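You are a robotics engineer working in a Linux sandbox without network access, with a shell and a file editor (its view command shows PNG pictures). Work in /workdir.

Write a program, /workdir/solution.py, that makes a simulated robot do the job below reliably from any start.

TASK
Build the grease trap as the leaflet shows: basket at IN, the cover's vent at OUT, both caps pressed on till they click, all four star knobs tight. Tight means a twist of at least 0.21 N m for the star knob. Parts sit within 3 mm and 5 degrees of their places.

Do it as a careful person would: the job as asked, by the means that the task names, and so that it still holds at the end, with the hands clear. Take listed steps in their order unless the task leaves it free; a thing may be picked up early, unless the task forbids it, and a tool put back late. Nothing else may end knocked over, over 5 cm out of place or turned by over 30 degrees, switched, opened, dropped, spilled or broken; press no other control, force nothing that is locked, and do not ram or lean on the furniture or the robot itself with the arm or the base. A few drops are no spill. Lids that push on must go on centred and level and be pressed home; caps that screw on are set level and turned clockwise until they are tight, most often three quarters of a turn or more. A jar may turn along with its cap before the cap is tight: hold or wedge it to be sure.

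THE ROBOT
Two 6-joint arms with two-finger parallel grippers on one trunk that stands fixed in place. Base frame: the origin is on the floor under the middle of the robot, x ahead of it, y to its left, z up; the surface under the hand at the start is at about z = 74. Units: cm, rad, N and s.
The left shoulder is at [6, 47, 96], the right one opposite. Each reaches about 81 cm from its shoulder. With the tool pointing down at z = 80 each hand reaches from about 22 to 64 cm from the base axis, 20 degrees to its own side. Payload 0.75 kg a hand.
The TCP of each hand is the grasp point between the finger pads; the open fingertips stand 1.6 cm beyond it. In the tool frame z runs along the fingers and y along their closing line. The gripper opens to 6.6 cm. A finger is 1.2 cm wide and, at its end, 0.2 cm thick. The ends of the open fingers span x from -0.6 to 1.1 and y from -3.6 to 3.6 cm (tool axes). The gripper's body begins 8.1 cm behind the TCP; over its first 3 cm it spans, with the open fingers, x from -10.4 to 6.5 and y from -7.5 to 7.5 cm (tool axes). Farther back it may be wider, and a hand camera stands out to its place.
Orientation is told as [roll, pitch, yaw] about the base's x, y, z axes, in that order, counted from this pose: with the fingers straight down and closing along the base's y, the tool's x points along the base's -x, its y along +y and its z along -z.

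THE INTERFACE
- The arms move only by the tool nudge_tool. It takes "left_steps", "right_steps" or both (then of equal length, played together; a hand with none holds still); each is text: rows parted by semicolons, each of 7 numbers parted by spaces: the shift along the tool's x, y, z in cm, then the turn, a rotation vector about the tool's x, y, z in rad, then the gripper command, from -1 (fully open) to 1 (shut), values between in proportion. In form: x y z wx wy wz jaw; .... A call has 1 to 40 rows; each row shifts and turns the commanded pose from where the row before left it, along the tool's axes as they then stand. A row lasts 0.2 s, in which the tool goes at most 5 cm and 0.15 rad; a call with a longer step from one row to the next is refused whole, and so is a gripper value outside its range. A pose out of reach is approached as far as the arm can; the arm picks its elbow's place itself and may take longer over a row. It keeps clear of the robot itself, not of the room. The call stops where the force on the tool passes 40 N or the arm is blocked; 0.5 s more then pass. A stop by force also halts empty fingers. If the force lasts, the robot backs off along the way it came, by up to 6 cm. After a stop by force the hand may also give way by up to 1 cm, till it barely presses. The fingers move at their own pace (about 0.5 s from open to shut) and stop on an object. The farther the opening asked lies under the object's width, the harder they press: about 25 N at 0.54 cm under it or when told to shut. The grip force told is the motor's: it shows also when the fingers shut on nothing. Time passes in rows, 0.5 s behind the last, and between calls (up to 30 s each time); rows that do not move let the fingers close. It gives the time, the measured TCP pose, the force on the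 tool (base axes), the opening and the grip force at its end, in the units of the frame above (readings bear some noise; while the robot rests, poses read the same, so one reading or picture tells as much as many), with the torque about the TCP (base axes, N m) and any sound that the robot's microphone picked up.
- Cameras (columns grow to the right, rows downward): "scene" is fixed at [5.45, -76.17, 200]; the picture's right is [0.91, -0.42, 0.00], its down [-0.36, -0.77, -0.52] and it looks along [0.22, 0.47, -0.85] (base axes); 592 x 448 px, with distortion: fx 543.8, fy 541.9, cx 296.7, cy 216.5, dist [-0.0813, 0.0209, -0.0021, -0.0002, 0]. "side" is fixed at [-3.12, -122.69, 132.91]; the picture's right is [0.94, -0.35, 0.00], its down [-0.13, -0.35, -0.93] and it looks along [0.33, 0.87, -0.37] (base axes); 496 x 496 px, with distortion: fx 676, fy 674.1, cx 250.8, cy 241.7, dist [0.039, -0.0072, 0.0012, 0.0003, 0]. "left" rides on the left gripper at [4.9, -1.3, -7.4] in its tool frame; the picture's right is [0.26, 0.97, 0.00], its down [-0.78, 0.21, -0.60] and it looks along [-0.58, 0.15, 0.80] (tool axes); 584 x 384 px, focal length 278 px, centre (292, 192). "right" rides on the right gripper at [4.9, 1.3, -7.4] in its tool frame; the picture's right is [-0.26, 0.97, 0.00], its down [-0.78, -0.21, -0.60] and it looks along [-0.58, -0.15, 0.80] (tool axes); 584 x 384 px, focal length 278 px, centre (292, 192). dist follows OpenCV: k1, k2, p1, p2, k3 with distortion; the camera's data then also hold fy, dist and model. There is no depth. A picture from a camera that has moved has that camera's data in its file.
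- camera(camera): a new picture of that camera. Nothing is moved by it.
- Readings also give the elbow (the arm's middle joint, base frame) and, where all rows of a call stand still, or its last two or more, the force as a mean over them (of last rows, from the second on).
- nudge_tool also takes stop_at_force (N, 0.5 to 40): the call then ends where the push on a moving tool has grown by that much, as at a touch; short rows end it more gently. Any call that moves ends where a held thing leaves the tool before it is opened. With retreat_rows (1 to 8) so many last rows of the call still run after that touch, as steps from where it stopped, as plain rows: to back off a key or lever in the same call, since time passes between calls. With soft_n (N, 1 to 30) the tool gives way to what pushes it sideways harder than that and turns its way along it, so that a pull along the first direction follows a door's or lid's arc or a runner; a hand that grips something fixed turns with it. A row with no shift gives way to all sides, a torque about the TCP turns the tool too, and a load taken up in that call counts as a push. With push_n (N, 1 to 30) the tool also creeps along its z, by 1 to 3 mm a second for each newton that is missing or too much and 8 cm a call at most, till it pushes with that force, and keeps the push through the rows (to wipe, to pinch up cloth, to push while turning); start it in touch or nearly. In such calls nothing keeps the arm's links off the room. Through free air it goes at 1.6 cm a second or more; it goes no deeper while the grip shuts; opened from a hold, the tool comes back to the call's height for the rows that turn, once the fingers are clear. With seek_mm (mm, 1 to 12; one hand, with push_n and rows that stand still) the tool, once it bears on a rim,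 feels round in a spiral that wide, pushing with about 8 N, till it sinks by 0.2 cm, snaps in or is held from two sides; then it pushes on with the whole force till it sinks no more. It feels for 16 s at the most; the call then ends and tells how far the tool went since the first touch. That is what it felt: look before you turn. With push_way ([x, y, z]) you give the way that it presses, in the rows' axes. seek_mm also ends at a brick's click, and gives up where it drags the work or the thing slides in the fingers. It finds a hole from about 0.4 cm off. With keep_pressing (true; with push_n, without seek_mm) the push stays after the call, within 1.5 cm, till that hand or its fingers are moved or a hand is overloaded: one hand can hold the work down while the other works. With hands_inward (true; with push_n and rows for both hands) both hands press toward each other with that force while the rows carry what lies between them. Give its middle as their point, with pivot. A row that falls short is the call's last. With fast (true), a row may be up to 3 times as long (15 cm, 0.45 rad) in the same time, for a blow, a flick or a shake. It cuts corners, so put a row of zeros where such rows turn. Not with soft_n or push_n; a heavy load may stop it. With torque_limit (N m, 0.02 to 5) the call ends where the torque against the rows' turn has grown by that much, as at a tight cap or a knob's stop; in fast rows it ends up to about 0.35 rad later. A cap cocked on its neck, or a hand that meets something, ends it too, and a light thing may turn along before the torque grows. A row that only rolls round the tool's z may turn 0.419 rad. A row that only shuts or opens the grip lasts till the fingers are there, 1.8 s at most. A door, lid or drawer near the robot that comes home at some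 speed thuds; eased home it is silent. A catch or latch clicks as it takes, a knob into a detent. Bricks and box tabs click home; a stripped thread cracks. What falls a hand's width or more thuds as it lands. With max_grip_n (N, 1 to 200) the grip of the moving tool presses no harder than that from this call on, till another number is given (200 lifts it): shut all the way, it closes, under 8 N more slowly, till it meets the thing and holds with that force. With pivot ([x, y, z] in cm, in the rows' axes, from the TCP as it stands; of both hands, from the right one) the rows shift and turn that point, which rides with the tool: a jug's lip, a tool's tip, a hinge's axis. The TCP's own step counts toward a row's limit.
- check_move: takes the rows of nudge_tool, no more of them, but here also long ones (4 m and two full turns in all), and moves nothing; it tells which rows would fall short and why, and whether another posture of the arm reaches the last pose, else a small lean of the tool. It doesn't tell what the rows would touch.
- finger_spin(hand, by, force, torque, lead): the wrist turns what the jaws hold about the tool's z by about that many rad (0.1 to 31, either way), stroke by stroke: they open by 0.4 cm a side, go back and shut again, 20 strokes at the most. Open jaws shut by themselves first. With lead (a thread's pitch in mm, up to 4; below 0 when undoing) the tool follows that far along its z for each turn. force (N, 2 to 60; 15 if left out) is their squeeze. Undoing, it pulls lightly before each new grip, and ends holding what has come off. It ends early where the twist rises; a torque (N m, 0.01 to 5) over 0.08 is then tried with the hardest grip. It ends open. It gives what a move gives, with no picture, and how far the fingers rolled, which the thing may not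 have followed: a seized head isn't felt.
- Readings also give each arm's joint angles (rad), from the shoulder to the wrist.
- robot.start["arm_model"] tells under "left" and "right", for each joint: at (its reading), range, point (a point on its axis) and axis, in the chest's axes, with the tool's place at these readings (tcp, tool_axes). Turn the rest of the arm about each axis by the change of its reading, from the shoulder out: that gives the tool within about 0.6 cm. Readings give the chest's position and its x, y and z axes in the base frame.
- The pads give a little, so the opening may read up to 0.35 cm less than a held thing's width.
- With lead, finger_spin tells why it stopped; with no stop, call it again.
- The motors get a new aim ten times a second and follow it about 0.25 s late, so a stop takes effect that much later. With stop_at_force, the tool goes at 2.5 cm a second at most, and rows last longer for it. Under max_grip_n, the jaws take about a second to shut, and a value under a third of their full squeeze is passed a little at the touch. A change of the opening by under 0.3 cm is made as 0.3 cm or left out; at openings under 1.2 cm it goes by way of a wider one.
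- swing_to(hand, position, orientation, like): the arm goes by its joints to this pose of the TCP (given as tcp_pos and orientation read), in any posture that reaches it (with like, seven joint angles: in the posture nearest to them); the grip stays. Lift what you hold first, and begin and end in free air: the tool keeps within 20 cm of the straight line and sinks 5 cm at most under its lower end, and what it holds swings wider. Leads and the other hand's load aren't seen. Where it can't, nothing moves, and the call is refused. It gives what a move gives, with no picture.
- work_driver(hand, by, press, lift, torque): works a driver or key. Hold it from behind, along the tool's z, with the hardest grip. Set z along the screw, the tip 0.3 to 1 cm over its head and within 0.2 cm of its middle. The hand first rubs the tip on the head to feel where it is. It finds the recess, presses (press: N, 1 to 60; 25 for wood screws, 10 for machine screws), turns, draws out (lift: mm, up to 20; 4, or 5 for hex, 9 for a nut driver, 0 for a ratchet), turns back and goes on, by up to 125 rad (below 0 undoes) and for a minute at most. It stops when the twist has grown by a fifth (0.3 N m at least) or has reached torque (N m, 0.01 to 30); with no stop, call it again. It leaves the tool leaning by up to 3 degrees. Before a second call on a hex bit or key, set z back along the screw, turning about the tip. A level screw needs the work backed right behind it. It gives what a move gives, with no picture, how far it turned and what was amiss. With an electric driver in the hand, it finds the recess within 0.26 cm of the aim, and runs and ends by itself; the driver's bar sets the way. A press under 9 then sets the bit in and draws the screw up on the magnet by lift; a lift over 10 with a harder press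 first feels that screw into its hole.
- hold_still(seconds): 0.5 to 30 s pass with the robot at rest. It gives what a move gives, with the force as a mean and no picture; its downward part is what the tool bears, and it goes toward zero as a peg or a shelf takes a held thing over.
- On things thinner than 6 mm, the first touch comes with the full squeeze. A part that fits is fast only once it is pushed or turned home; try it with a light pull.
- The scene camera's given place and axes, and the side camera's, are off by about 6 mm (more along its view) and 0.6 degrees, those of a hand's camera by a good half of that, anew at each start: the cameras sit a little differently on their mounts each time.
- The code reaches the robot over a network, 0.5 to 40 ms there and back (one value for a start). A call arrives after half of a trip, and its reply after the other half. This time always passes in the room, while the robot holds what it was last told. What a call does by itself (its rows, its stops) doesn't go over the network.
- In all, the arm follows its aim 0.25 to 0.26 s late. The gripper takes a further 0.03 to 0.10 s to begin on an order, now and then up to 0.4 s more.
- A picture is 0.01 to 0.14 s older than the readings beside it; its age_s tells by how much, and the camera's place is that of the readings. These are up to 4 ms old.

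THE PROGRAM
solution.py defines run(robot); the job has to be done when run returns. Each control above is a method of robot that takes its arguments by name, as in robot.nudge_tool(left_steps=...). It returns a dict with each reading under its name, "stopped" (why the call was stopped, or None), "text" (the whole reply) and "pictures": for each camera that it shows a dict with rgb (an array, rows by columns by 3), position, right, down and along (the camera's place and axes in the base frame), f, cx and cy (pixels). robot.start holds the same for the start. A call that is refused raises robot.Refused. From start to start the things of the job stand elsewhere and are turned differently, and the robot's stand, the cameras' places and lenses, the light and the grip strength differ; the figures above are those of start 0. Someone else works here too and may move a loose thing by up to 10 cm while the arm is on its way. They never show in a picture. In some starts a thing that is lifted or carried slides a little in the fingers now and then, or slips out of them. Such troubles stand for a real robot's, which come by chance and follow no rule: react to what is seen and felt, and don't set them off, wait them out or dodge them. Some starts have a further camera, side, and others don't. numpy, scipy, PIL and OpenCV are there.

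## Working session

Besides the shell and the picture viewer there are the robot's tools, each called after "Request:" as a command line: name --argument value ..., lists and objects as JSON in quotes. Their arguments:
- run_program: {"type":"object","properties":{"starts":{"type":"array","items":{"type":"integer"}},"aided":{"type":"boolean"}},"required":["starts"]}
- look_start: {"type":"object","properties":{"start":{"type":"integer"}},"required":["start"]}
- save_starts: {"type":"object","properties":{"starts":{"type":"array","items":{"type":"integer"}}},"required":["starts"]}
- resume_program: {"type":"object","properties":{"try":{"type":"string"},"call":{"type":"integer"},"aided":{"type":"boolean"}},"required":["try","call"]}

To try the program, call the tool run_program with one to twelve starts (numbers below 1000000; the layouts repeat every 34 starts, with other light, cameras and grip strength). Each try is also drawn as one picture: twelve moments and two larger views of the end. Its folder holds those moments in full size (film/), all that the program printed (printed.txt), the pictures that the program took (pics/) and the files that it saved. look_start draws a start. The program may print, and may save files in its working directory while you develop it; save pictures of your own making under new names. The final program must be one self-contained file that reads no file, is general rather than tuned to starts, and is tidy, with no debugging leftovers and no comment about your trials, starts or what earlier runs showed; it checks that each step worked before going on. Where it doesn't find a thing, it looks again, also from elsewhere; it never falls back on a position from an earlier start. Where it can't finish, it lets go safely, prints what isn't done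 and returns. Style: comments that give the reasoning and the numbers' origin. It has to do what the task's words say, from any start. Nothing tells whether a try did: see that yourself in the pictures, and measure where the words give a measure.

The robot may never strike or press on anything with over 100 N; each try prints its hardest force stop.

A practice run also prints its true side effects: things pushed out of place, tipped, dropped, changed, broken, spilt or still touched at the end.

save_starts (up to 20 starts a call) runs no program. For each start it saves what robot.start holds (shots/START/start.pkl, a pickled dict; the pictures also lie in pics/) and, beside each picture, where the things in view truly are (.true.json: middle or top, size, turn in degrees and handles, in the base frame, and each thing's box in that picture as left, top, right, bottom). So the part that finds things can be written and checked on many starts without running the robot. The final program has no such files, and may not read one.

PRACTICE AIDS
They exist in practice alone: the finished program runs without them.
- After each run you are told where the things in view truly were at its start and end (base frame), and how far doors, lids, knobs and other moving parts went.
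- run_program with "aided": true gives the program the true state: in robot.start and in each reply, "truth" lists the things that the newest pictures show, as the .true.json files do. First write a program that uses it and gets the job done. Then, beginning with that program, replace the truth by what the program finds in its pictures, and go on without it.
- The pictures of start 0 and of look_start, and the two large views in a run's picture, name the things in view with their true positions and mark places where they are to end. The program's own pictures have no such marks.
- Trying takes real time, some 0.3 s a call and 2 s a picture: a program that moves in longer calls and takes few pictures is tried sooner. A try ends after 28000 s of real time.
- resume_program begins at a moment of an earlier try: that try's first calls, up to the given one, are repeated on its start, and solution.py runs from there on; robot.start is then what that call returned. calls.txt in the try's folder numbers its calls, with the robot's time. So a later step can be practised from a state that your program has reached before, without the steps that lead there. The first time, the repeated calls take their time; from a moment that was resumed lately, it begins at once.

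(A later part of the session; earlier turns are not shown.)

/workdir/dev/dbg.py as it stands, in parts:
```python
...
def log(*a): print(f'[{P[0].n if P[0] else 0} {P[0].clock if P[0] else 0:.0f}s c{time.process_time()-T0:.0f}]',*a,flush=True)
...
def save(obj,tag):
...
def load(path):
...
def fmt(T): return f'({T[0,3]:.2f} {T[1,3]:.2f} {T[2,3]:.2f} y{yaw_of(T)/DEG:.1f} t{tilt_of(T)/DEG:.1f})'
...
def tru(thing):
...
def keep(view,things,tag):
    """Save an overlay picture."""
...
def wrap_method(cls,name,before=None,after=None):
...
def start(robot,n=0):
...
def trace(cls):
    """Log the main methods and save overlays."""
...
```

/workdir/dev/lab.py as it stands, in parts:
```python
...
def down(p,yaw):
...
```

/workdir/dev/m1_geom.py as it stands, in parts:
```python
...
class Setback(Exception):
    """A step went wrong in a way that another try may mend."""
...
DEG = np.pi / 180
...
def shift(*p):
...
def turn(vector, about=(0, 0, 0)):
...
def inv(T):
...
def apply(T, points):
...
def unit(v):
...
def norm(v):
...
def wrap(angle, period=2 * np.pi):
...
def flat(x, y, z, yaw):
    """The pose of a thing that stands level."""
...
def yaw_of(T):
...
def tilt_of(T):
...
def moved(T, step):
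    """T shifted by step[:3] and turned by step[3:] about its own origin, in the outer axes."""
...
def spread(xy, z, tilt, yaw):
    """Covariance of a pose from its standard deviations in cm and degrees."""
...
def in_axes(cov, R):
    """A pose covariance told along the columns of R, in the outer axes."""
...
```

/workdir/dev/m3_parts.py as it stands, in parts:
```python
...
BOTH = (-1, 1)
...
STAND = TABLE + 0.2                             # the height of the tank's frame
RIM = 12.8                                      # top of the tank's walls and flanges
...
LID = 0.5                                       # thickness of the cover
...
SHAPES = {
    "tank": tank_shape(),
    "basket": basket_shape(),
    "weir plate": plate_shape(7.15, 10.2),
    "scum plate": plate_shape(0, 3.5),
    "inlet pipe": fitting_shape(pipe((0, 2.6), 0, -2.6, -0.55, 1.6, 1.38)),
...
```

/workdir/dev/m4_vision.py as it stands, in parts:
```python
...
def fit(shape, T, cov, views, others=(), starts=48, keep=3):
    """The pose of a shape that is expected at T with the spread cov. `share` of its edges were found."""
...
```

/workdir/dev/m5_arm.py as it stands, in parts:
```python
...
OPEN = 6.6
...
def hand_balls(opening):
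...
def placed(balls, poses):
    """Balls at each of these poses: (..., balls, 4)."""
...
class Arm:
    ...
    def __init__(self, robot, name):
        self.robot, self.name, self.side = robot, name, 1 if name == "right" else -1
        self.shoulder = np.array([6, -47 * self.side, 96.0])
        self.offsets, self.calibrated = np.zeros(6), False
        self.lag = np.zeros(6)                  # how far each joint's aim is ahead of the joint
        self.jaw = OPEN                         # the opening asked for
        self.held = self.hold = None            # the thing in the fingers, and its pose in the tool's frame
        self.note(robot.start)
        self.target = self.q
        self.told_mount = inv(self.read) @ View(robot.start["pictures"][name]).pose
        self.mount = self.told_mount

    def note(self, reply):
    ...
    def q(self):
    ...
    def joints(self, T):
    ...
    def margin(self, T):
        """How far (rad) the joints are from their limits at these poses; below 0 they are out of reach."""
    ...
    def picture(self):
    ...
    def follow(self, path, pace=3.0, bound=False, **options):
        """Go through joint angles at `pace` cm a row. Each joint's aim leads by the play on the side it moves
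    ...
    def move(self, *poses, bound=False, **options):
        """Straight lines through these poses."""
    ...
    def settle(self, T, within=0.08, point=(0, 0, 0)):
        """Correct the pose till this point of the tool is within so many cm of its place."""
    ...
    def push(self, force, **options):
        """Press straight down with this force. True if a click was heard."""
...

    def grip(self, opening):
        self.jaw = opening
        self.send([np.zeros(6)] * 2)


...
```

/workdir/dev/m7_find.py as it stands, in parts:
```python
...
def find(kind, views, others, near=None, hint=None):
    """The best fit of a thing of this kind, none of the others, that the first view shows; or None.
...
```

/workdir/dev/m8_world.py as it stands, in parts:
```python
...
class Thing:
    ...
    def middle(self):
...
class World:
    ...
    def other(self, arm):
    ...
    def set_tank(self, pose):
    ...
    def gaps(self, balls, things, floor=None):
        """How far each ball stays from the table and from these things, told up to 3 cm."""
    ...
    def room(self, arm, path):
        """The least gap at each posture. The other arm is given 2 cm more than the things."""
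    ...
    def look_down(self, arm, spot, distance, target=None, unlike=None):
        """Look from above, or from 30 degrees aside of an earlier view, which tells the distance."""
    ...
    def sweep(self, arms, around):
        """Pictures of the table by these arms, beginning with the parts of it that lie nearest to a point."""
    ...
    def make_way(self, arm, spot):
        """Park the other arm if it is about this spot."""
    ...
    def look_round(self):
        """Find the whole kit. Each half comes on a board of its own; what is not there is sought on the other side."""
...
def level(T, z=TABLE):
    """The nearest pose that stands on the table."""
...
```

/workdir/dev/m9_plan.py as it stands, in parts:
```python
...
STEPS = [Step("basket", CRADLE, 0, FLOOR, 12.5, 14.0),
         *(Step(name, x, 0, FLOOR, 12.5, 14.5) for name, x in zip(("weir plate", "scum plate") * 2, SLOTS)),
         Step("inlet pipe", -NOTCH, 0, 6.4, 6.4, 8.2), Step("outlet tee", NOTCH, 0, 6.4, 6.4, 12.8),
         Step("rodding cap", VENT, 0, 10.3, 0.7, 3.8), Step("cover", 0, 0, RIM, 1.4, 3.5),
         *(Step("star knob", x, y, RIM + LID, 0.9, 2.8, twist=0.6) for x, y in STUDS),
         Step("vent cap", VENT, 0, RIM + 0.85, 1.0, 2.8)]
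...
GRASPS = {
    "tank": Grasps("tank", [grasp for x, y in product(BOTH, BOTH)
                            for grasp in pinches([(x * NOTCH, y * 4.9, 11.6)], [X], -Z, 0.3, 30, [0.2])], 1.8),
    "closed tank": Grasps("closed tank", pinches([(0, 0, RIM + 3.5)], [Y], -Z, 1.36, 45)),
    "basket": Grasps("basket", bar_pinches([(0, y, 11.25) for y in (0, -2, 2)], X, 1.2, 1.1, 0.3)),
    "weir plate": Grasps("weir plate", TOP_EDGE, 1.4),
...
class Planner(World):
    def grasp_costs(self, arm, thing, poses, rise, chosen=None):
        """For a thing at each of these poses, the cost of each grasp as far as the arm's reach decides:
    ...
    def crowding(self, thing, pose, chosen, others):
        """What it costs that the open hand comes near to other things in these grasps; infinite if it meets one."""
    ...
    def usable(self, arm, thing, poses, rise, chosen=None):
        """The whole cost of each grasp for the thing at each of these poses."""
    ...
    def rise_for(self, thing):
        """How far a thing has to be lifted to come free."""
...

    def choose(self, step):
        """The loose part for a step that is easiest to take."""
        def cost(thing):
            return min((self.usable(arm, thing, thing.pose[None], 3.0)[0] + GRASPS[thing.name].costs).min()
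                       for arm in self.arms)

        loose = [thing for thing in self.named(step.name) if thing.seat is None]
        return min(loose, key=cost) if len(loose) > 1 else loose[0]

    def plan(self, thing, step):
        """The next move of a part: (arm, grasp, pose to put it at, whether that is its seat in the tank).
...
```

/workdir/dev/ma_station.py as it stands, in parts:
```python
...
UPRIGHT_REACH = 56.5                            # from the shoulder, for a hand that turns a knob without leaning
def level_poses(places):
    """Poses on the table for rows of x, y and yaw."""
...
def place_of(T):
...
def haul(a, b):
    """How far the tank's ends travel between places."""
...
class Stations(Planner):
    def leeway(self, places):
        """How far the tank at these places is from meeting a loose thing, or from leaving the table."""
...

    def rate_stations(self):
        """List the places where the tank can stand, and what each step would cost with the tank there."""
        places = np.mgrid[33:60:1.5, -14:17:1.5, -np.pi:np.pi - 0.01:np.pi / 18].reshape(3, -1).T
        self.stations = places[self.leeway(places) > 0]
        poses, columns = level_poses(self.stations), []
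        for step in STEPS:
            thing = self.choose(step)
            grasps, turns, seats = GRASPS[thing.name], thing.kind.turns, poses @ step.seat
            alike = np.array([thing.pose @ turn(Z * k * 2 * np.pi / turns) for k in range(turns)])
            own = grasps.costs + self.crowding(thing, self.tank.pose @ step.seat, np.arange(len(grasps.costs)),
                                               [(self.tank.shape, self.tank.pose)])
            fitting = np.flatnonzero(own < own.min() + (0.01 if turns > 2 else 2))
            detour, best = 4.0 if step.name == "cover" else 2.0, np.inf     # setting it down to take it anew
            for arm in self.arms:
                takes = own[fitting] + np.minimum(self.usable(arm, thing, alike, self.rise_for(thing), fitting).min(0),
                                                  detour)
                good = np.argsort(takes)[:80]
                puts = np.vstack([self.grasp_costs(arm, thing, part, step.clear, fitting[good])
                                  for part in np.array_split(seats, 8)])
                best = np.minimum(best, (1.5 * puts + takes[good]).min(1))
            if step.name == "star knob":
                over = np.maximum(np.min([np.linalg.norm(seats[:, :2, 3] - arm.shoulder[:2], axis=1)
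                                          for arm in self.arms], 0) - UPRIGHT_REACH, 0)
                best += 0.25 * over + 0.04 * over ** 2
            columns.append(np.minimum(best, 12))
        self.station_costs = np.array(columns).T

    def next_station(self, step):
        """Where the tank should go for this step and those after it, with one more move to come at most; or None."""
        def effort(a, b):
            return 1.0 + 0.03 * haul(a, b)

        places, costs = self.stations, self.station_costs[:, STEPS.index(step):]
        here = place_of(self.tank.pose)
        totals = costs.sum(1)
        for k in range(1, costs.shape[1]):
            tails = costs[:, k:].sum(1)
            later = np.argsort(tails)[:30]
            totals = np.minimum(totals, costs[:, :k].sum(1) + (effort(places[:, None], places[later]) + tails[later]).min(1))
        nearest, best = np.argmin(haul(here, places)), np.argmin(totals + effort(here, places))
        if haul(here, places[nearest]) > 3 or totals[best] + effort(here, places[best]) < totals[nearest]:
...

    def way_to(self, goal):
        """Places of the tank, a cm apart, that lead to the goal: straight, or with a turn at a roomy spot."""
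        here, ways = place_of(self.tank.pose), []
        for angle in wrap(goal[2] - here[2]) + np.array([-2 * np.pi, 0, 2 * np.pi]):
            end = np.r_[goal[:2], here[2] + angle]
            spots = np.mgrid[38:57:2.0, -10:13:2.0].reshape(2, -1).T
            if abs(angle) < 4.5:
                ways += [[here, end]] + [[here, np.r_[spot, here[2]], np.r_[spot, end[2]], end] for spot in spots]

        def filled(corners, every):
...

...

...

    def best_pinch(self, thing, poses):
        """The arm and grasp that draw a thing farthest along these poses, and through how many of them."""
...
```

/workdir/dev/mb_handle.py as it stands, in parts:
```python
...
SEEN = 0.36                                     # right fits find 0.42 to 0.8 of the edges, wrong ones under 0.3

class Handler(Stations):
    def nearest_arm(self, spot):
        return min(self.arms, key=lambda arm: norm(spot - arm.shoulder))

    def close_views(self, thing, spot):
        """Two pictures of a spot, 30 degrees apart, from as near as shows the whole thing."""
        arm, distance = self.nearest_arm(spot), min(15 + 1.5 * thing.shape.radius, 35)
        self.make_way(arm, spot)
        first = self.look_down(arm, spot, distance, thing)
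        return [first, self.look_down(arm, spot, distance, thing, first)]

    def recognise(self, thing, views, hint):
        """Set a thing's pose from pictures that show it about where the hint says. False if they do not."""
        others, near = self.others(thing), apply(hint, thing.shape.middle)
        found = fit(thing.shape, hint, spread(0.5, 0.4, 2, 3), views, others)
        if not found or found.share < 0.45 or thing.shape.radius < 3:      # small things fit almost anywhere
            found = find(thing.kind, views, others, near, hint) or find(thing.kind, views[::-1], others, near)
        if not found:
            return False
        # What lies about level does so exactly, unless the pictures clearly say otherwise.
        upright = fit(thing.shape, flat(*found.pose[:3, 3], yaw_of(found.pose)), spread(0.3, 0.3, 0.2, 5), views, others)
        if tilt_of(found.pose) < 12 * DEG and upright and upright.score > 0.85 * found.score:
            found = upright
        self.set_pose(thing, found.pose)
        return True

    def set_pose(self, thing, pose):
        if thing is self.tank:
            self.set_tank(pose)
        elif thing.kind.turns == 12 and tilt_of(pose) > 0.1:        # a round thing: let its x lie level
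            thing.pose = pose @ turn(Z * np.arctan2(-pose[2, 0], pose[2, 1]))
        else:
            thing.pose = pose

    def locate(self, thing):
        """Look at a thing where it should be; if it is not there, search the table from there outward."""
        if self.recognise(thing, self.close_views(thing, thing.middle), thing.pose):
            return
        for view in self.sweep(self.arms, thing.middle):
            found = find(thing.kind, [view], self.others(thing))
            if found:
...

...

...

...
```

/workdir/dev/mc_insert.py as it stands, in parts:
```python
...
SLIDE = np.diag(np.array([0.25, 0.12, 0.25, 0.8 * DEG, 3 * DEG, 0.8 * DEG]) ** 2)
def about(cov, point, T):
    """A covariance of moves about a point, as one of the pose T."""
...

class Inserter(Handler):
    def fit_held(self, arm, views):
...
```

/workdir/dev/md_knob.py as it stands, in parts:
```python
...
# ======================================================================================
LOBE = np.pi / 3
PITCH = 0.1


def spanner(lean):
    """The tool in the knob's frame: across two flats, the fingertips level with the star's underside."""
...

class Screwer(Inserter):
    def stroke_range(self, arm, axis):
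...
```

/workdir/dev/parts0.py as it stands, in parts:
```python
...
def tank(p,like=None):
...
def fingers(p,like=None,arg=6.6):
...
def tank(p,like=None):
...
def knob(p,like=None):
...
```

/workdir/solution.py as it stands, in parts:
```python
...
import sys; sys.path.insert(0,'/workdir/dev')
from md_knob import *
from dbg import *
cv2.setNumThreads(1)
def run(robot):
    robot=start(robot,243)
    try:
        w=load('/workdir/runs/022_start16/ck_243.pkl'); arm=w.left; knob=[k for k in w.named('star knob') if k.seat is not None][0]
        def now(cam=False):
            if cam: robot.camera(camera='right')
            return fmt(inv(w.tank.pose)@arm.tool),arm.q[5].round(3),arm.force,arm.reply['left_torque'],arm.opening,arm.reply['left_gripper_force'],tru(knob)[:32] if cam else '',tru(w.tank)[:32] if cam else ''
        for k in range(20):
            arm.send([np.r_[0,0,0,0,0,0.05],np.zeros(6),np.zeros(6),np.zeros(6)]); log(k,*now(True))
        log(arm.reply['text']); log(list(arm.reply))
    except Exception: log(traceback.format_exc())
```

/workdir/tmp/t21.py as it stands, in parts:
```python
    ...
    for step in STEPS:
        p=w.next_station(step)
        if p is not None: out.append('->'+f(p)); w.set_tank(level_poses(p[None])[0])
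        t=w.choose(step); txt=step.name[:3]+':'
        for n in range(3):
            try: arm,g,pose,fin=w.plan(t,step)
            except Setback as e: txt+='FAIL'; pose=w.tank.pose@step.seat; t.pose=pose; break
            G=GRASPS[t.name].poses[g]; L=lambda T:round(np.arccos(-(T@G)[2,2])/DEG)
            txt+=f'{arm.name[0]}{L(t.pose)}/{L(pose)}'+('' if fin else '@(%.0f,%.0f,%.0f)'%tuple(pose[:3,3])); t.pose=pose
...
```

```bash
cd /workdir && python - <<'EOF'
s=open('dev/ma_station.py').read()
i=s.index('    def rate_stations(self):'); j=s.index('    def way_to(')
new='''    def rate_stations(self):
        """List the places where the tank can stand, and what each step would cost with the tank there."""
        places = np.mgrid[33:60:1.5, -14:17:1.5, -np.pi:np.pi - 0.01:np.pi / 18].reshape(3, -1).T
        self.stations = places[self.leeway(places) > 0]
        things = []
        for step in STEPS:
            things.append(self.choose(step, things))
        self.station_costs = np.array([self.rate(thing, step) for thing, step in zip(things, STEPS)]).T

    def rate(self, thing, step):
        poses = level_poses(self.stations)
        grasps, turns, seats = GRASPS[thing.name], thing.kind.turns, poses @ step.seat
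        alike = np.array([thing.pose @ turn(Z * k * 2 * np.pi / turns) for k in range(turns)])
        own = grasps.costs + self.crowding(thing, self.tank.pose @ step.seat, np.arange(len(grasps.costs)),
                                           [(self.tank.shape, self.tank.pose)])
        fitting, best = np.flatnonzero(own < own.min() + (0.01 if turns > 2 else 2)), np.inf
        for arm in self.arms:
            takes = self.usable(arm, thing, alike, self.rise_for(thing)).min(0)
            # A part can be set down and taken anew, but there is little room for that where both arms reach.
            detour = np.inf if "plate" in thing.name else 2.5 if np.isfinite(takes).any() and thing.name != "cover" else 5
            takes = own[fitting] + np.minimum(takes[fitting], detour)
            good = np.argsort(takes)[:80]
            puts = np.vstack([self.grasp_costs(arm, thing, part, step.clear, fitting[good])
                              for part in np.array_split(seats, 8)])
            best = np.minimum(best, (1.5 * puts + takes[good]).min(1))
        beside = (np.abs(((thing.middle - poses[:, :3, 3])[:, None] @ poses[:, :3, :2])[:, 0]) - (13, 9.9)).max(1)
        best += 0.1 * np.maximum(9 - beside, 0) * (thing.middle[2] < TABLE + 8)        # the hand needs room by the part
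        if thing.name == "star knob":
            over = np.maximum(np.min([np.linalg.norm(seats[:, :2, 3] - arm.shoulder[:2], axis=1)
                                      for arm in self.arms], 0) - UPRIGHT_REACH, 0)
            best += 0.25 * over + 0.04 * over ** 2
        return np.minimum(best, 12)

    def best_station(self, costs):
        """Where the tank should go for steps with these costs, with at most one more move to come; None to stay."""
        def effort(a, b):
            return 1.3 + 0.03 * haul(a, b)

        places, here, totals = self.stations, place_of(self.tank.pose), costs.sum(1)
        for k in range(1, costs.shape[1]):
            tails = costs[:, k:].sum(1)
            later = np.argsort(tails)[:30]
            totals = np.minimum(totals, costs[:, :k].sum(1) + (effort(places[:, None], places[later]) + tails[later]).min(1))
        nearest, best = np.argmin(haul(here, places)), np.argmin(totals + effort(here, places))
        if haul(here, places[nearest]) > 3 or totals[best] + effort(here, places[best]) < totals[nearest]:
            return places[best]

    def station_for(self, thing, step):
        """The best station at which a plan for this part is sure to be found; None if that is where the tank is."""
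        costs, here = self.station_costs[:, STEPS.index(step):].copy(), self.tank.pose
        costs[:, 0] = self.rate(thing, step)
        for _ in range(8):
            goal = self.best_station(costs)
            self.set_tank(here if goal is None else level_poses(goal[None])[0])
            try:
                self.plan(thing, step)
                return goal
            except Setback:
                costs[haul(place_of(self.tank.pose), self.stations) < 6, 0] += 8
            finally:
                self.set_tank(here)
        raise Setback(f"no grasp reaches the {thing.name} and its place")

'''
open('dev/ma_station.py','w').write(s[:i]+new+s[j:])
s=open('dev/m9_plan.py').read()
s=s.replace('''    def choose(self, step):''','''    def choose(self, step, without=()):''').replace('if thing.seat is None]\n        return min(loose','if thing.seat is None and thing not in without]\n        return min(loose')
open('dev/m9_plan.py','w').write(s)
s=open('tmp/t21.py').read()
s=s.replace('''        p=w.next_station(step)
''','''        t=w.choose(step)
        try: p=w.station_for(t,step)
        except Setback: p=None
''').replace('t=w.choose(step); txt','txt').replace('np.arccos(-(T@G)[2,2])','np.arccos(min(1,-(T@G)[2,2]))')
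open('tmp/t21.py','w').write(s)
EOF
export OMP_NUM_THREADS=1 OPENBLAS_NUM_THREADS=1; (timeout 570 python tmp/t21.py 0 1 2 4 6 8 10 11 12 13 14 > tmp/o1.txt 2>&1 &  timeout 570 python tmp/t21.py 15 16 19 21 23 25 26 27 28 30 31 > tmp/o2.txt 2>&1; wait); cat tmp/o1.txt tmp/o2.txt
```

```text
0 n1564 11s (42,-2,-126) ->(39,-5,-30) bas:r8/8 wei:r8/8 scu:r8/8 wei:r8/8 scu:r8/8 inl:r0/0 out:r27/27@(44,-42,76)r40/23 ->(33,1,-90) rod:l23/23 cov:l0/0 sta:l0/0d40 sta:l8/8d51 sta:l15/15d42 sta:l47/8@(27,2,88)r0/0d52 ven:l30/30 45s
1 n1358 11s (50,-3,-1) ->(50,-4,-40) bas:r23/23 wei:r23/23 scu:r15/15 wei:r15/15 scu:r15/15 ->(48,6,0) inl:r23/23 ->(44,1,-90) out:r12/12@(60,-42,76)r58/0 rod:l30/30 cov:l23/23 sta:l0/0d46 sta:l15/15d59 sta:l30/30d48 ->(50,-2,160) sta:l23/23d51 ven:l15/15 38s
2 n1830 13s (51,-7,-140) ->(38,-4,90) bas:r8/8 wei:r0/0 scu:r8/8 wei:r15/15 scu:r15/15 inl:r0/0 out:r35/30 rod:l0/0 cov:l23/23 ->(44,-0,-10) sta:l23/23d47 sta:l0/0d47 ->(38,-4,90) sta:l8/8d57 sta:l0/0d46 ven:l30/30 34s
4 n2036 13s (53,-3,-105) ->(44,-5,140) bas:r15/15 wei:r15/15 scu:r15/15 wei:r15/15 scu:r15/15 inl:r15/15 out:r48/23 ->(38,1,90) rod:l0/0 cov:l18/18 sta:l37/37d55 sta:l23/23d44 sta:l8/8d54 sta:l0/0d43 ven:l30/30 32s
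6 n1146 11s (55,-7,106) ->(44,-5,90) bas:r0/0 wei:r8/8 scu:r8/8 wei:r15/15 scu:r23/23 inl:r0/0 out:r35/30 rod:l8/8 ->(51,-4,-20) cov:l36/36 sta:l30/30d50 sta:l8/8d55 ->(51,-4,160) sta:l8/8d55 sta:l30/30d50 ven:l23/23 32s
8 n1376 11s (55,-7,-72) ->(45,-11,-80) bas:r23/23 wei:r15/15 scu:r8/8 wei:r8/8 scu:r8/8 inl:r30/30 ->(44,-4,-90) out:r52/8 rod:l45/45 cov:l30/30 ->(51,-5,-30) sta:l30/30d51 sta:l8/8d57 ->(50,-4,160) sta:l0/0d54 sta:l30/30d50 ven:l30/30 29s
10 n1618 13s (48,7,86) ->(39,1,0) bas:r8/8 wei:r15/15 scu:r15/15 wei:r15/15 scu:r23/23 inl:r0/0 ->(34,6,-90) out:r51/15 rod:l15/15 cov:l0/0 sta:l8/8d37 sta:l0/0d49 sta:l8/8d47 sta:l30/30d57 ven:l15/15 34s
11 n1092 10s (59,-8,1) ->(44,-8,90) bas:r0/0 wei:r8/8 scu:r8/8 wei:r8/8 scu:r15/15 inl:r0/0 out:r48/45 rod:l15/15 ->(50,-0,-10) cov:l31/31@(66,30,75)l38/38 sta:l23/23d51 sta:l0/0d51 ->(50,-0,170) sta:l0/0d51 sta:l23/22d51 ven:l30/30 40s
12 n1158 11s (55,-8,-92) ->(51,-6,-40) bas:r23/23 wei:r15/15 scu:r15/15 wei:r15/15 scu:r15/15 inl:r15/15 out:r30/30 ->(45,-6,90) rod:l15/15 ->(51,-5,-30) cov:l45/45 sta:l30/30d51 sta:l8/8d57 ->(51,-5,150) sta:l8/8d57 sta:l30/30d51 ven:l30/30 31s
13 n1394 12s (48,-7,-5) ->(40,-4,-20) bas:r8/8 wei:r8/8 scu:r8/8 wei:r15/15 scu:r8/8 inl:r0/0 out:r26/30 rod:l37/38 cov:l23/23 sta:l15/15d44 sta:l0/0d48 ->(39,-6,110) sta:l8/8d56 ->(39,-6,100) sta:l0/0d50 ven:l8/8 31s
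14 n1762 13s (46,-2,-102) ->(39,-4,90) bas:r8/8 wei:r8/8 scu:r8/8 wei:r15/15 scu:r23/23 inl:r0/0 out:r35/30 ->(44,4,-170) rod:l0/0 cov:l15/15 sta:l8/7d56 ->(39,-0,90) sta:l23/23d44 sta:l8/8d56 sta:l25/15d45 ven:l30/30 32s
15 n1428 11s (49,-4,165) ->(45,-2,-50) bas:r23/23 wei:r15/15 scu:r15/15 wei:r15/15 scu:r15/15 inl:r23/23 ->(44,4,-180) out:r19/19@(52,-12,77)r55/38 rod:l0/0 cov:l15/15 sta:l15/15d58 ->(39,-2,90) sta:l30/30d42 sta:l8/8d57 sta:l0/0d46 ven:l30/30 49s
16 n1894 12s (45,5,-86) ->(38,-0,0) bas:r8/8 wei:r8/8 scu:r15/15 wei:r15/15 scu:r15/15 inl:r0/0 out:r12/12@(35,-23,76)r35/30 ->(33,7,90) rod:l0/0 cov:l0/0 sta:l23/23d57 sta:l0/0d48 sta:l8/8d47 sta:l0/0d35 ven:l8/8 46s
19 n1452 11s (50,-4,-1) ->(42,-5,90) bas:r21/21 wei:r15/15 scu:r15/15 wei:r15/15 scu:r15/15 inl:r0/0 out:r35/30 rod:l8/8 cov:l30/30 ->(48,1,-10) sta:l23/23d51 sta:l0/0d49 ->(48,-2,120) sta:l8/8d57 ->(46,-6,100) sta:l8/8d54 ven:l15/15 28s
21 n1758 13s (53,-0,176) ->(39,-5,100) bas:r23/23 wei:r0/0 scu:r8/8 wei:r8/8 scu:r15/15 inl:r0/0 out:r26/30 ->(42,6,0) rod:l23/23 cov:l15/15 sta:l8/8d51 sta:l0/0d42 ->(39,-4,100) sta:l8/8d56 sta:l0/0d48 ven:l8/8 30s
23 n1340 12s (49,-9,21) ->(39,-10,90) bas:r0/0 wei:r0/0 scu:r0/0 wei:r0/0 scu:r8/8 inl:r0/0 ->(39,-4,-90) out:r29/51@(52,-60,76)r46/15 rod:l38/38 cov:l23/23 sta:l0/0d47 sta:l15/15d58 sta:l30/30d41 ->(46,-5,140) sta:l15/15d50 ven:l15/15 42s
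25 n1396 12s (48,9,87) ->(39,1,0) bas:r8/8 wei:r15/15 scu:r15/15 wei:r15/15 scu:r23/23 inl:r0/0 ->(34,6,90) out:r25/34@(58,-3,76)l54/8 rod:l0/0 cov:l0/0 sta:l30/30d57 sta:l8/8d47 sta:l0/0d49 sta:l8/8d37 ven:l0/0 46s
26 n1750 12s (49,-0,13) ->(39,-2,0) bas:r0/0 wei:r8/8 scu:r8/8 wei:r15/15 scu:r15/15 inl:r0/0 ->(33,6,-90) out:r0/0 rod:l8/8 cov:l0/0 sta:l0/0d36 sta:l8/8d48 sta:l8/8d46 sta:l23/23d56 ven:l15/15 35s
27 n1292 11s (58,3,111) ->(50,1,-40) bas:r30/30 wei:r30/30 ->(50,-2,-20) scu:r23/23 ->(44,1,-90) wei:r23/23 scu:r15/15 ->(50,2,-40) inl:r30/30 ->(44,4,-90) out:r54/8 rod:l30/30 cov:l15/15 sta:l0/0d44 sta:l8/8d57 ->(50,2,160) sta:l0/0d50 sta:l15/15d54 ven:l0/0 29s
28 n1662 12s (46,-9,82) ->(33,-4,90) bas:r0/0 wei:r0/0 scu:r0/0 wei:r8/8 scu:r15/15 inl:r0/0 out:r40/23 rod:l47/45@(37,35,75)l0/0 cov:l15/15 sta:l8/8@(25,4,88)r0/0d49 sta:l23/23d38 sta:l0/0d54 sta:l0/0d44 ven:l23/23 41s
30 n1316 11s (53,-2,-27) ->(44,-4,90) bas:r0/0 wei:r15/15 scu:r15/15 wei:r23/23 ->(46,-4,110) scu:r23/23 ->(44,-0,90) inl:r0/0 ->(44,-0,-90) out:r47/8 rod:l38/38 cov:l23/23 sta:l0/0d47 sta:l15/15d60 sta:l30/30d46 ->(54,-2,150) sta:l23/23d55 ven:l15/15 27s
31 n1158 10s (54,-5,-86) ->(46,-4,110) bas:r25/25 wei:r15/15 scu:r15/15 wei:r15/15 scu:r23/23 inl:r8/8 ->(48,6,-180) out:r48/45 rod:l0/0 ->(48,6,0) cov:l31/31 sta:l15/15d54 sta:l0/0d46 ->(46,-0,110) sta:l15/15d57 sta:l25/15d50 ven:l15/15 25s
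```

```bash
cd /workdir && python - <<'EOF'
s=open('dev/mb_handle.py').read()
i=s.index('class Handler(')
new='''class Handler(Stations):
    def free_arms(self):
        return [arm for arm in self.arms if not arm.held]

    def built_in(self):
        return [thing for thing in self.things if thing.seat is not None]

    def close_views(self, thing, spot):
        """Two pictures of a spot, 30 degrees apart, from as near as shows the whole thing."""
        arm = min(self.free_arms(), key=lambda arm: norm(spot - arm.shoulder))
        distance = min(15 + 1.5 * thing.shape.radius, 35)
        self.make_way(arm, spot)
        first = self.look_down(arm, spot, distance, thing)
        return [first, self.look_down(arm, spot, distance, thing, first)]

    def recognise(self, thing, views, hint):
        """Set a thing's pose from pictures that show it about where the hint says. False if they do not."""
        near = apply(hint, thing.shape.middle)
        found = fit(thing.shape, hint, spread(0.5, 0.4, 2, 3), views, self.others(thing))
        others = self.besides(thing)
        if not found or found.share < 0.45 or thing.shape.radius < 3:      # small things fit almost anywhere
            found = find(thing.kind, views, others, near, hint) or find(thing.kind, views[::-1], others, near)
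        if not found:
            return False
        # What lies about level does so exactly, unless the pictures clearly say otherwise.
        if tilt_of(found.pose) < 12 * DEG:
            loose, upright = (fit(thing.shape, T, spread(0.3, 0.3, tilt, 5), views, others) for T, tilt in (
                (found.pose, 3), (flat(*found.pose[:3, 3], yaw_of(found.pose)), 0.2)))
            found = upright if upright and loose and upright.score > 0.85 * loose.score else found
        self.set_pose(thing, found.pose)
        return True

    def besides(self, thing):
        """The things that stay where they are if this one is moved."""
        return self.others(thing, *(self.built_in() if thing is self.tank else ()))

    def set_pose(self, thing, pose):
        if thing is self.tank:                  # its ends look alike, but nobody has turned it right round
            self.set_tank(pose if pose[:3, 0] @ thing.pose[:3, 0] > 0 else pose @ ABOUT_FACE)
        elif thing.kind.turns == 12 and tilt_of(pose) > 0.1:        # a round thing: let its x lie level
            thing.pose = pose @ turn(Z * np.arctan2(-pose[2, 0], pose[2, 1]))
        else:
            thing.pose = pose

    def locate(self, thing):
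        """Look at a thing where it should be; if it is not there, search the table from there outward."""
        if self.recognise(thing, self.close_views(thing, thing.middle), thing.pose):
            return
        for view in self.sweep(self.free_arms(), thing.middle):
            found = find(thing.kind, [view], self.besides(thing))
            if found:
                self.set_pose(thing, found.pose)
                if self.recognise(thing, self.close_views(thing, thing.middle), thing.pose):
                    return
        raise Setback(f"the {thing.name} is nowhere to be seen")

    def take(self, arm, thing, grasp):
        """Close the fingers on a thing, after a last look from just behind the grasp."""
        grasps = GRASPS[thing.name]
        grip, width = grasps.poses[grasp], grasps.widths[grasp]
        self.make_way(arm, thing.middle)
        arm.jaw = grasps.openings[grasp]
        self.go(arm, thing.pose @ grip @ shift(-BACK * Z))
        found = fit(thing.shape, thing.pose, spread(0.2, 0.06, 0.5, 1.5), [self.picture(arm)], self.others(thing))
        if not found or found.share < SEEN:
            raise Setback(f"the {thing.name} is no longer where it was")
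        if thing is self.tank:
            self.set_tank(found.pose)
        else:
            thing.pose = found.pose
        tool = thing.pose @ grip
        arrived = arm.move(tool @ shift(-3.2 * Z), tool, pace=1.3)
        if arrived:
            arm.settle(tool, 0.12)
            arm.grip(0.0)
        if not arrived or not max(width - 0.45, 0.12) < arm.opening < width + 0.45:
            self.release(arm)
            raise Setback(f"the fingers missed the {thing.name}")
        arm.held, arm.hold, arm.width = thing, inv(arm.tool) @ thing.pose, arm.opening
        arm.hold[1, 3] -= apply(arm.hold, grip[:3, 3])[1]           # the fingers draw it to their middle

    def lift(self, arm):
        """Raise the held thing till it is free, as far as the arm reaches."""
        poses = np.array([shift(cm * Z) @ arm.tool for cm in np.linspace(self.rise_for(arm.held), 0.5, 10)])
        if not arm.move(poses[np.argmax(arm.margin(poses) > -0.1)], pace=1.3) or not arm.still_holds():
            raise Setback(f"the {arm.held.name} did not come up")

    def release(self, arm):
        """Open the fingers by 0.7 cm a side and draw them back."""
        self.others()
        arm.held = None
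        arm.grip(min(arm.opening + 1.4, OPEN))
        arm.move(arm.tool @ shift(-BACK * Z), pace=1.5)

    def drag(self, goal):
        """Draw the tank to a station by an end wall or the cover's handle, with as many grasps as that needs."""
        tank = self.tank
        for _ in range(8):
            self.locate(tank)
            if haul(place_of(tank.pose), goal) < 1.5:
                return
            poses = level_poses(self.way_to(goal))
            arm, grasp, count = self.best_pinch(tank, poses)
            self.go(self.other(arm), PARKED)
            self.take(arm, tank, grasp)
            grip = inv(level(tank.pose, tank.pose[2, 3])) @ arm.tool
            poses[:, 2, 3] = tank.pose[2, 3]
            if arm.follow(arm.joints(poses[1:count] @ grip), pace=1.5):
                arm.settle(poses[count - 1] @ grip, 0.3)
            pose = level(arm.tool @ arm.hold, STAND)
            self.release(arm)
            self.set_tank(pose)
'''
open('dev/mb_handle.py','w').write(s[:i]+new)

s=open('dev/m5_arm.py').read()
s=s.replace('''        self.note(robot.start)
''','''        self.width = 0.0                        # the opening at which the fingers met it
        self.note(robot.start)
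''').replace('''    def grip(self, opening):''','''    def still_holds(self):
        return self.opening > max(0.6 * self.width, self.width - 0.8)

    def grip(self, opening):''')
open('dev/m5_arm.py','w').write(s)

s=open('dev/mc_insert.py').read()
i=s.index('class Inserter(')
new='''def way_in(step, side):
    """A part's poses, told from its seat, from just over the mouth to just inside it."""
    over, inside = shift((step.mouth + 0.5) * Z), shift(max(step.mouth - 1.3, -0.3) * Z)
    if step.name == "star knob":                # 0.6 cm too deep, the arm presses with about 7 N
        return [over, shift(0.3 * Z), shift(0.2 * Z) @ step.turns[-1]]
    if "plate" not in step.name:
        return [over, inside]
    # A plate has 1.5 mm of play a side. So one corner goes in first, 2 mm off its wall, and is then pressed
    # against that wall while the other corner comes down.
    tilted = turn(-side * 5 * DEG * X, about=(0, side * 7.55, 0))
    return [shift(0, -side * 0.2, step.mouth + 0.5) @ tilted, shift(0, -side * 0.2, step.mouth - 0.65) @ tilted,
            shift(0, side * 0.25, step.mouth - 0.75) @ tilted, shift(0, side * 0.25, step.mouth - 0.9),
            shift(0, side * 0.1, step.mouth - 1.8)]


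class Inserter(Handler):
    def fit_held(self, arm, views):
        """Measure how the part sits in the fingers."""
        thing, T = arm.held, arm.tool @ arm.hold
        # A bar that is pinched corner to corner may also roll.
        slide = SLIDE + np.diag([0, 0, 0, (0.4 * arm.hold[1, 2]) ** 2, 0, 0])
        cov = about(in_axes(slide, arm.tool), arm.tool[:3, 3], T)
        found = fit(thing.shape, T, cov, views, self.others(thing))
        if not found or found.share < 0.45:
            wide = fit(thing.shape, T, 12 * cov, views, self.others(thing), starts=300)
            found = wide if wide and (not found or wide.score > found.score) else found
        if not found or found.share < 0.3:
            raise Setback(f"the {thing.name} is not seen in the fingers")
        thing.pose, arm.hold = found.pose, inv(arm.tool) @ found.pose
        return found

    def register(self, views):
        """Find the tank in these pictures, then correct each camera's pose by how it shows the tank."""
        shape, others = self.tank.shape, self.others(self.tank)
        found = fit(shape, self.tank.pose, spread(0.4, 0.15, 0.3, 1.2), views, others)
        if not found or found.share < SEEN:
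            raise Setback("the tank is no longer where it was")
        self.set_tank(found.pose)
        for view in views if len(views) > 1 else ():
            own = fit(shape, found.pose, spread(0.15, 0.15, 0.2, 0.2), [view], others, starts=16)
            if own and own.share > SEEN:
                view.pose = found.pose @ inv(own.pose) @ view.pose

    def sight(self, arm, watched):
        """Measure the held part against the tank."""
        if arm.held.name == "cover":            # it hides the tank, which the watching hand has seen before
            return self.fit_held(arm, [self.picture(self.other(arm) if watched else arm)])
        views = [self.picture(each) for each in (self.arms if watched else [arm])]
        self.register(views)
        return self.fit_held(arm, views)

    def watch(self, arm, step, seat, tools):
        """Bring the other hand's camera to where it sees the mouth from aside, clear of these poses of the arm."""
        spot = apply(self.tank.pose @ seat, step.mouth * Z)
        own = unit((spot - (tools[0] @ arm.mount)[:3, 3]) * [1, 1, 0])
        balls = arm.balls(arm.joints(tools)).reshape(-1, 4)

        def cost(ways, _):
            lean = np.arccos(-ways[:, 2])
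            return 1.5 * np.abs(lean - 0.85) + 0.5 * np.abs(unit(ways * [1, 1, 0]) @ own)

        for extra in (0, 6, 12):
            try:
                return self.look(self.other(arm), spot, min(18 + SHAPES[step.name].radius, 30) + extra, cost,
                                 self.tank, balls)
            except Setback:
                pass

    def set_down(self, arm, pose):
        """Put the held thing down at a pose in which it rests."""
        thing = arm.held
        self.go(arm, shift(3 * Z) @ pose @ inv(arm.hold))
        self.fit_held(arm, [self.picture(arm)])
        tool = pose @ inv(arm.hold)
        arm.move(shift(1.2 * Z) @ tool, shift(-0.3 * Z) @ tool, pace=0.9)
        self.release(arm)
        thing.pose = pose

    def insert(self, arm, step, seat):
        """Build the held part in and let go of it."""
        thing, partner, high = arm.held, self.other(arm), shift(step.clear * Z)

        def tool(offset):
            return self.tank.pose @ seat @ offset @ inv(arm.hold)

        def off():
            return inv(self.tank.pose @ seat) @ arm.tool @ arm.hold

        def height():
            return apply(off(), thing.shape.middle)[2] - thing.shape.middle[2]

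        self.fit_held(arm, [self.picture(arm)])
        tools = np.array([tool(high), tool(np.eye(4))])
        if arm.margin(tools).min() < -0.08:
            raise Setback(f"as it is held, the {thing.name} does not reach its place")
        view = self.watch(arm, step, seat, tools)
        if view:
            self.register([view])
        posture = partner.q
        self.go(arm, tool(high))
        watched = view and (np.abs(partner.q - posture).max() < 0.05 or self.watch(arm, step, seat, tools))
        self.sight(arm, watched)
        way = max((way_in(step, side) for side in BOTH), key=lambda way: arm.margin(tool(way[0])))
        for attempt in range(4):
            arm.move(tool(shift(max(min(step.clear - step.mouth - 0.5, height() - step.mouth - 0.5), 0) * Z) @ way[0]),
                     tool(way[0]), pace=1.2)
            self.sight(arm, watched)
            arm.settle(tool(way[0]), point=arm.hold[:3, 3])
            if self.enter(arm, step, [tool(offset) for offset in way[1:]], height) and self.is_inside(arm, step, watched, off):
                break
            arm.move(shift((step.mouth + 0.8 - height()) * Z) @ arm.tool, pace=1.0)
        else:
            raise Setback(f"the {thing.name} does not go in")
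        if step.mouth > 2:
            arm.move(tool(shift(0.6 * Z)), pace=1.2, stop_at_force=25)
            arm.move(tool(shift(-0.4 * Z)), pace=0.6, bound=True)
            if height() > 0.3:
                arm.push(10)
            if height() > 0.5:
                raise Setback(f"the {thing.name} sticks {height():.1f} cm over its seat")
        self.release(arm)
        self.confirm(thing, step, seat, [self.picture(each) for each in (self.arms if watched else [arm])])

    def enter(self, arm, step, tools, height):
        """Go on into the mouth. True if the hand has got as low as it then should."""
        arm.move(*tools, pace=0.6, bound=True)
        if step.name == "star knob":            # on the stud's end it stands 0.9 cm high; in the thread, 0.55
            return height() < 0.73
        if step.name.endswith("cap"):
            return arm.push(32, seek_mm=4)
        if height() > step.mouth - 0.7 and step.name in ("cover", "inlet pipe", "outlet tee"):
            arm.push(6, seek_mm=6)
            return height() < step.mouth - 0.5
        return height() < step.mouth - 0.7

    def is_inside(self, arm, step, watched, off):
        """A tall part that has caught on the rim swivels in the fingers, and the hand does not feel that."""
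        if step.mouth < 10:
            return True
        self.sight(arm, watched)
        corners = arm.held.shape.corners
        feet = corners[corners[:, 2] < 0.01]
        moves = apply(off(), feet) - feet
        return np.abs(moves[:, :2]).max() < (0.7 if step.name == "basket" else 0.4) and moves[:, 2].max() < step.mouth - 0.6

    def confirm(self, thing, step, seat, views):
        """See that a part which has been let go sits in its place."""
        if step.name != "cover":
            self.register(views)
        goal = self.tank.pose @ seat @ step.turns[-1]
        if step.name == "star knob":
            goal = goal @ shift(0.55 * Z)
        found = fit(thing.shape, goal, spread(0.25, 0.4, 2, 3), views, self.others(thing))
        if not found or found.share < SEEN:
            raise Setback(f"the {thing.name} is not seen in its place")
        thing.pose = found.pose
        error = apply(inv(goal) @ found.pose, thing.shape.middle) - thing.shape.middle
        if norm(error) > (0.7 if step.name == "cover" else 0.4) or tilt_of(inv(goal) @ found.pose) > 5 * DEG:
            raise Setback(f"the {thing.name} sits {norm(error):.1f} cm off its place")
        thing.seat = inv(self.tank.pose) @ goal
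        if step.name == "cover":                # from now on the tank and what is in it count as one thing
            gone = [self.tank, *(t for t in self.built_in() if t.name not in ("inlet pipe", "outlet tee"))]
            self.tank = Thing("closed tank", found.pose @ inv(seat))
            self.things = [self.tank, *(t for t in self.things if t not in gone)]
        self.set_tank(self.tank.pose)
'''
open('dev/mc_insert.py','w').write(s[:i]+new)

s=open('dev/md_knob.py').read()
s=s.replace('''LOBE = np.pi / 3
PITCH = 0.1
''','''LOBE = np.pi / 3
PITCH = 0.1
TIGHT = 0.33                                    # N m: half as much again as is asked, for what the reading may be off
''')
i=s.index('class Screwer(')
new='''def twist(arm):
    """The torque against a clockwise turn of the hand, with the friction of its last joint."""
    return -np.dot(arm.reply[arm.name + "_torque"], arm.read[:3, 2])


class Screwer(Inserter):
    def stroke_range(self, knob, axis):
        """The arm, the lean of its hand, and the turns about the axis (from, down to) through which it can go."""
        angles, best = np.arange(0, 4 * np.pi, 5 * DEG), (-np.inf,)
        for arm, lean in product(self.arms, np.arange(-30, 31, 5) * DEG):
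            tools = np.array([axis @ turn(angle * Z) @ spanner(lean) for angle in angles])
            free = (arm.margin(tools) > 0.04) & (arm.margin(tools @ shift(-3 * Z)) > -0.1)
            free[free] = self.gaps(placed(hand_balls(4.2), tools[free]), self.others(knob)).min(1, initial=3) > 0.1
            for first, last in np.flatnonzero(np.diff(np.r_[0, free, 0])).reshape(-1, 2):
                if (last - first) * 5 * DEG > 1.6 * LOBE:
                    worth = min(np.log((last - first) * 5 * DEG / LOBE), 1.7) - 4 * abs(lean) + 0.01 * arm.margin(tools[first])
                    best = max(best, (worth, arm, lean, angles[last - 1], angles[first]), key=lambda way: way[0])
        if len(best) == 1:
            raise Setback("neither hand can turn the knob there")
        return best[1:]

    def screw(self, knob):
        """Turn a knob down till it is tight."""
        stud = knob.seat[:2, 3]

        def axis():
            return self.tank.pose @ shift(*stud, RIM + LID + 0.2)

        def tool(angle):
            return axis() @ turn(angle * Z) @ spanner(lean)

        def arc(a, b):
            return arm.joints(np.array([tool(angle) for angle in np.linspace(a, b, int(abs(b - a) / 0.1) + 2)[1:]]))

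        def look():
            """Follow the tank, which wanders a little with each stroke, and see how the knob stands."""
            views = [self.picture(arm)]
            self.register(views)
            found = fit(knob.shape, knob.pose, spread(0.1, 0.2, 0.5, 8), views, self.others(knob))
            seen = found and inv(self.tank.pose) @ found.pose
            if not found or found.share < 0.3 or norm(seen[:2, 3] - stud) > 0.45:
                raise Setback("the knob is not seen on its stud")
            knob.seat = flat(*stud, seen[2, 3], yaw_of(seen))
            self.set_tank(self.tank.pose)
            return first - (first - yaw_of(seen)) % LOBE

        arm, lean, first, last = self.stroke_range(knob, axis())
        self.make_way(arm, knob.middle)
        arm.jaw = 4.2
        angle = first - (first - yaw_of(knob.seat)) % LOBE
        self.go(arm, tool(angle) @ shift(-3 * Z))
        angle = look()
        arm.move(tool(angle) @ shift(-3 * Z), tool(angle), pace=1.2)
        frictions = []
        for _ in range(int(60 / (first - last - LOBE))):            # the thread is 40 rad long
            arm.settle(tool(angle))
            arm.grip(0.0)
            if not 2.5 < arm.opening < 3.2:
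                raise Setback("the fingers missed the knob")
            if arm.follow(arc(angle, last), pace=3.2, bound=True, torque_limit=0.15):
                frictions.append(twist(arm))
                now = last
            else:
                now = angle - (angle + 0.3 - yaw_of(inv(axis()) @ arm.tool @ inv(spanner(lean)))) % (2 * np.pi) + 0.3
                # In free strokes the reading is all friction; what comes on top of that is the knob's.
                aim, over = TIGHT * np.cos(lean) + (np.median(frictions) if len(frictions) > 2 else 0.13), 0
                while now > last + 0.02 and over < 2:
                    arm.follow(arc(now, now - 0.06), pace=1.0, bound=True)
                    now, over = now - 0.06, over + 1 if twist(arm) > aim - 0.03 else 0
                if over == 2:
                    arm.grip(4.2)
                    arm.move(arm.tool @ shift(-3 * Z), pace=1.5)
                    return
            knob.seat = flat(*stud, knob.seat[2, 3] - PITCH * (angle - now) / (2 * np.pi), now)
            self.set_tank(self.tank.pose)
            arm.grip(4.2)
            angle = first - (first - now) % LOBE
            arm.follow(arc(now, angle), pace=3.2)
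            seen = look()
            angle += wrap(seen - angle, LOBE)
        raise Setback("the knob does not get tight")
'''
open('dev/md_knob.py','w').write(s[:i]+new)

open('dev/me_main.py','w').write('''from md_knob import *
# ======================================================================================
# The job.
# ======================================================================================
TRIES = 7


class Builder(Screwer):
    def __init__(self, robot):
        super().__init__(robot)
        self.done = 0                           # how many of the steps are done
        self.part = self.source = None          # the part of the step in hand, and where it was taken from

    def work(self, step):
        """Go on with a step from wherever it stands."""
        self.part = thing = self.part or self.choose(step)
        for _ in range(5):
            arm = next((arm for arm in self.arms if arm.held), None)
            if thing.seat is not None:
                return self.screw(thing) if step.name == "star knob" else None
            if arm:
                margins = [arm.margin(np.array([T, shift(step.clear * Z) @ T]) @ way @ inv(arm.hold)).min()
                           for T in self.tank.pose @ step.seats for way in step.turns]
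                self.insert(arm, step, step.seats[np.argmax(np.reshape(margins, (len(step.seats), -1)).min(1))])
                continue
            goal = self.station_for(thing, step)
            if goal is not None:
                self.drag(goal)
            self.locate(thing)
            arm, grasp, pose, final = self.plan(thing, step)
            self.take(arm, thing, grasp)
            self.source = thing.pose
            self.lift(arm)
            if final:
                self.insert(arm, step, min(step.seats, key=lambda seat: norm(self.tank.pose @ seat - pose)))
            else:
                self.set_down(arm, pose)
        raise Setback(f"the {thing.name} keeps being set down")

    def recover(self, put_back):
        """After a setback: get the hands free of the things, and see where the tank now is."""
        for arm in self.arms:
            if arm.held is self.tank or arm.held and not arm.still_holds():
                thing = arm.held
                self.release(arm)
                thing.pose = level(thing.pose, STAND)
            elif arm.held:
                self.lift(arm)
                self.go(arm, shift(4 * Z) @ self.source @ inv(arm.hold))
                if put_back:
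                    self.set_down(arm, self.source)
            elif self.room(arm, [arm.q])[0] < 1.0:
                self.release(arm)
        self.locate(self.tank)

    def build(self):
        for step in STEPS[self.done:]:
            for attempt in range(TRIES):
                try:
                    if attempt:
                        self.recover(put_back=attempt % 2 == 0)
                    self.work(step)
                    break
                except Setback as setback:
                    print(f"{step.name}: {setback}")
            else:
                raise Setback(f"{TRIES} tries were in vain")
            self.done, self.part = self.done + 1, None

    def withdraw(self):
        for arm in self.arms:
            if arm.held:
                self.recover(put_back=True)
        for arm in self.arms:
            self.go(arm, PARKED)
''')
EOF
cat > dev/drv.py <<'EOF'
"""Development driver: tracing and checkpoints."""
from me_main import *
import dbg
from dbg import *
cv2.setNumThreads(1)
def short(r): return ' | '.join(l for l in r['text'].split('\n') if not l.startswith(('right_','left_','chest','left joints','right joints','clock')))
def setup(overlays=True):
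    B=Builder
    if not overlays: dbg.keep=lambda *a:None
    trace(B)
    f=lambda p:None if p is None else '(%.1f,%.1f,%.0f)'%(p[0],p[1],p[2]/DEG)
    wrap_method(B,'work',before=lambda w,s:(log('=== WORK',w.done,s.name),save(w,f'step{w.done}')))
    wrap_method(B,'screw',before=lambda w,k:(log('=== SCREW'),save(w,f'screw{w.done}')),after=lambda r,w,k:log(' screwed',fmt(k.seat),tru(k)))
    wrap_method(B,'insert',before=lambda w,a,s,seat:(log(' insert',a.name,'lean',round(np.arccos(min(1,-(w.tank.pose@seat@inv(a.hold))[2,2]))/DEG)),save(w,f'insert{w.done}')))
    wrap_method(B,'station_for',after=lambda r,w,t,s:log(' station',f(place_of(w.tank.pose)),'->',f(r)))
    wrap_method(B,'stroke_range',after=lambda r,w,k,a:log(' strokes',r[0].name,'lean',round(r[1]/DEG),'range',round((r[2]-r[3])/DEG)))
    wrap_method(B,'set_down',before=lambda w,a,p:log(' set_down',fmt(p)))
    wrap_method(B,'recover',before=lambda w,put_back:log(' RECOVER',put_back))
    wrap_method(B,'watch',after=lambda r,w,*a:r or log(' NO WATCH'))
    wrap_method(B,'enter',after=lambda r,w,a,s,t,h:log('  enter',r,'height %.2f'%h(),'mouth',s.mouth,a.force))
    wrap_method(B,'is_inside',after=lambda r,w,*a:r or log('  NOT INSIDE'))
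    wrap_method(B,'release',before=lambda w,a:a.held and log('  release',fmt(inv(w.tank.pose)@a.tool@a.hold),a.force,a.opening))
    wrap_method(B,'add',after=lambda r,w,n,p:log(' found',n,fmt(p),tru(w.things[-1])))
    wrap_method(Arm,'push',after=lambda r,a,force,**k:log('  push',force,k,r,short(a.reply)))
    c=B.confirm
    def confirm(w,t,s,seat,views):
        try: c(w,t,s,seat,views)
        finally:
            log('  confirm',t.seat is not None,fmt(inv(w.tank.pose)@t.pose),tru(t),'| tank',fmt(w.tank.pose),tru(w.tank))
            for v in views: dbg.keep(v,[(t.shape,t.pose),(w.tank.shape,w.tank.pose)],'conf')
    B.confirm=confirm
    import md_knob
    tw=md_knob.twist
    def twist(a): r=tw(a); log('   twist %.2f'%r,a.opening,'q6 %.2f'%a.q[5]); return r
    md_knob.twist=twist
def main(robot,run=None,call=0,until=99,overlays=True,hook=None):
    robot=start(robot,call); setup(overlays)
    try:
        if run:
            w=load(glob.glob(f'/workdir/runs/{run}*/ck_{call}.pkl')[0])
        else:
            w=Builder(robot); w.look_round(); log('offsets',w.left.offsets/DEG,w.right.offsets/DEG); w.rate_stations()
        if hook: hook(w)
        del STEPS[until:]
        w.build()
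        if until>=14: w.withdraw(); log('DONE')
        else: save(w,'end')
    except Exception: log(traceback.format_exc())
EOF
cat > tmp/mk.py <<'EOF'
import sys
# usage: mk.py "args of main"
open('/workdir/solution.py','w').write(f'''import os
os.environ['OMP_NUM_THREADS']=os.environ['OPENBLAS_NUM_THREADS']='1'
import sys; sys.path.insert(0,'/workdir/dev')
from drv import *
def run(robot):
    main(robot,{sys.argv[1] if len(sys.argv)>1 else ''})
''')
EOF
python tmp/mk.py "until=8"; export OMP_NUM_THREADS=1; python -c "
import sys; sys.path.insert(0,'dev'); import drv; drv.setup()"
```

```text
(no output)
```

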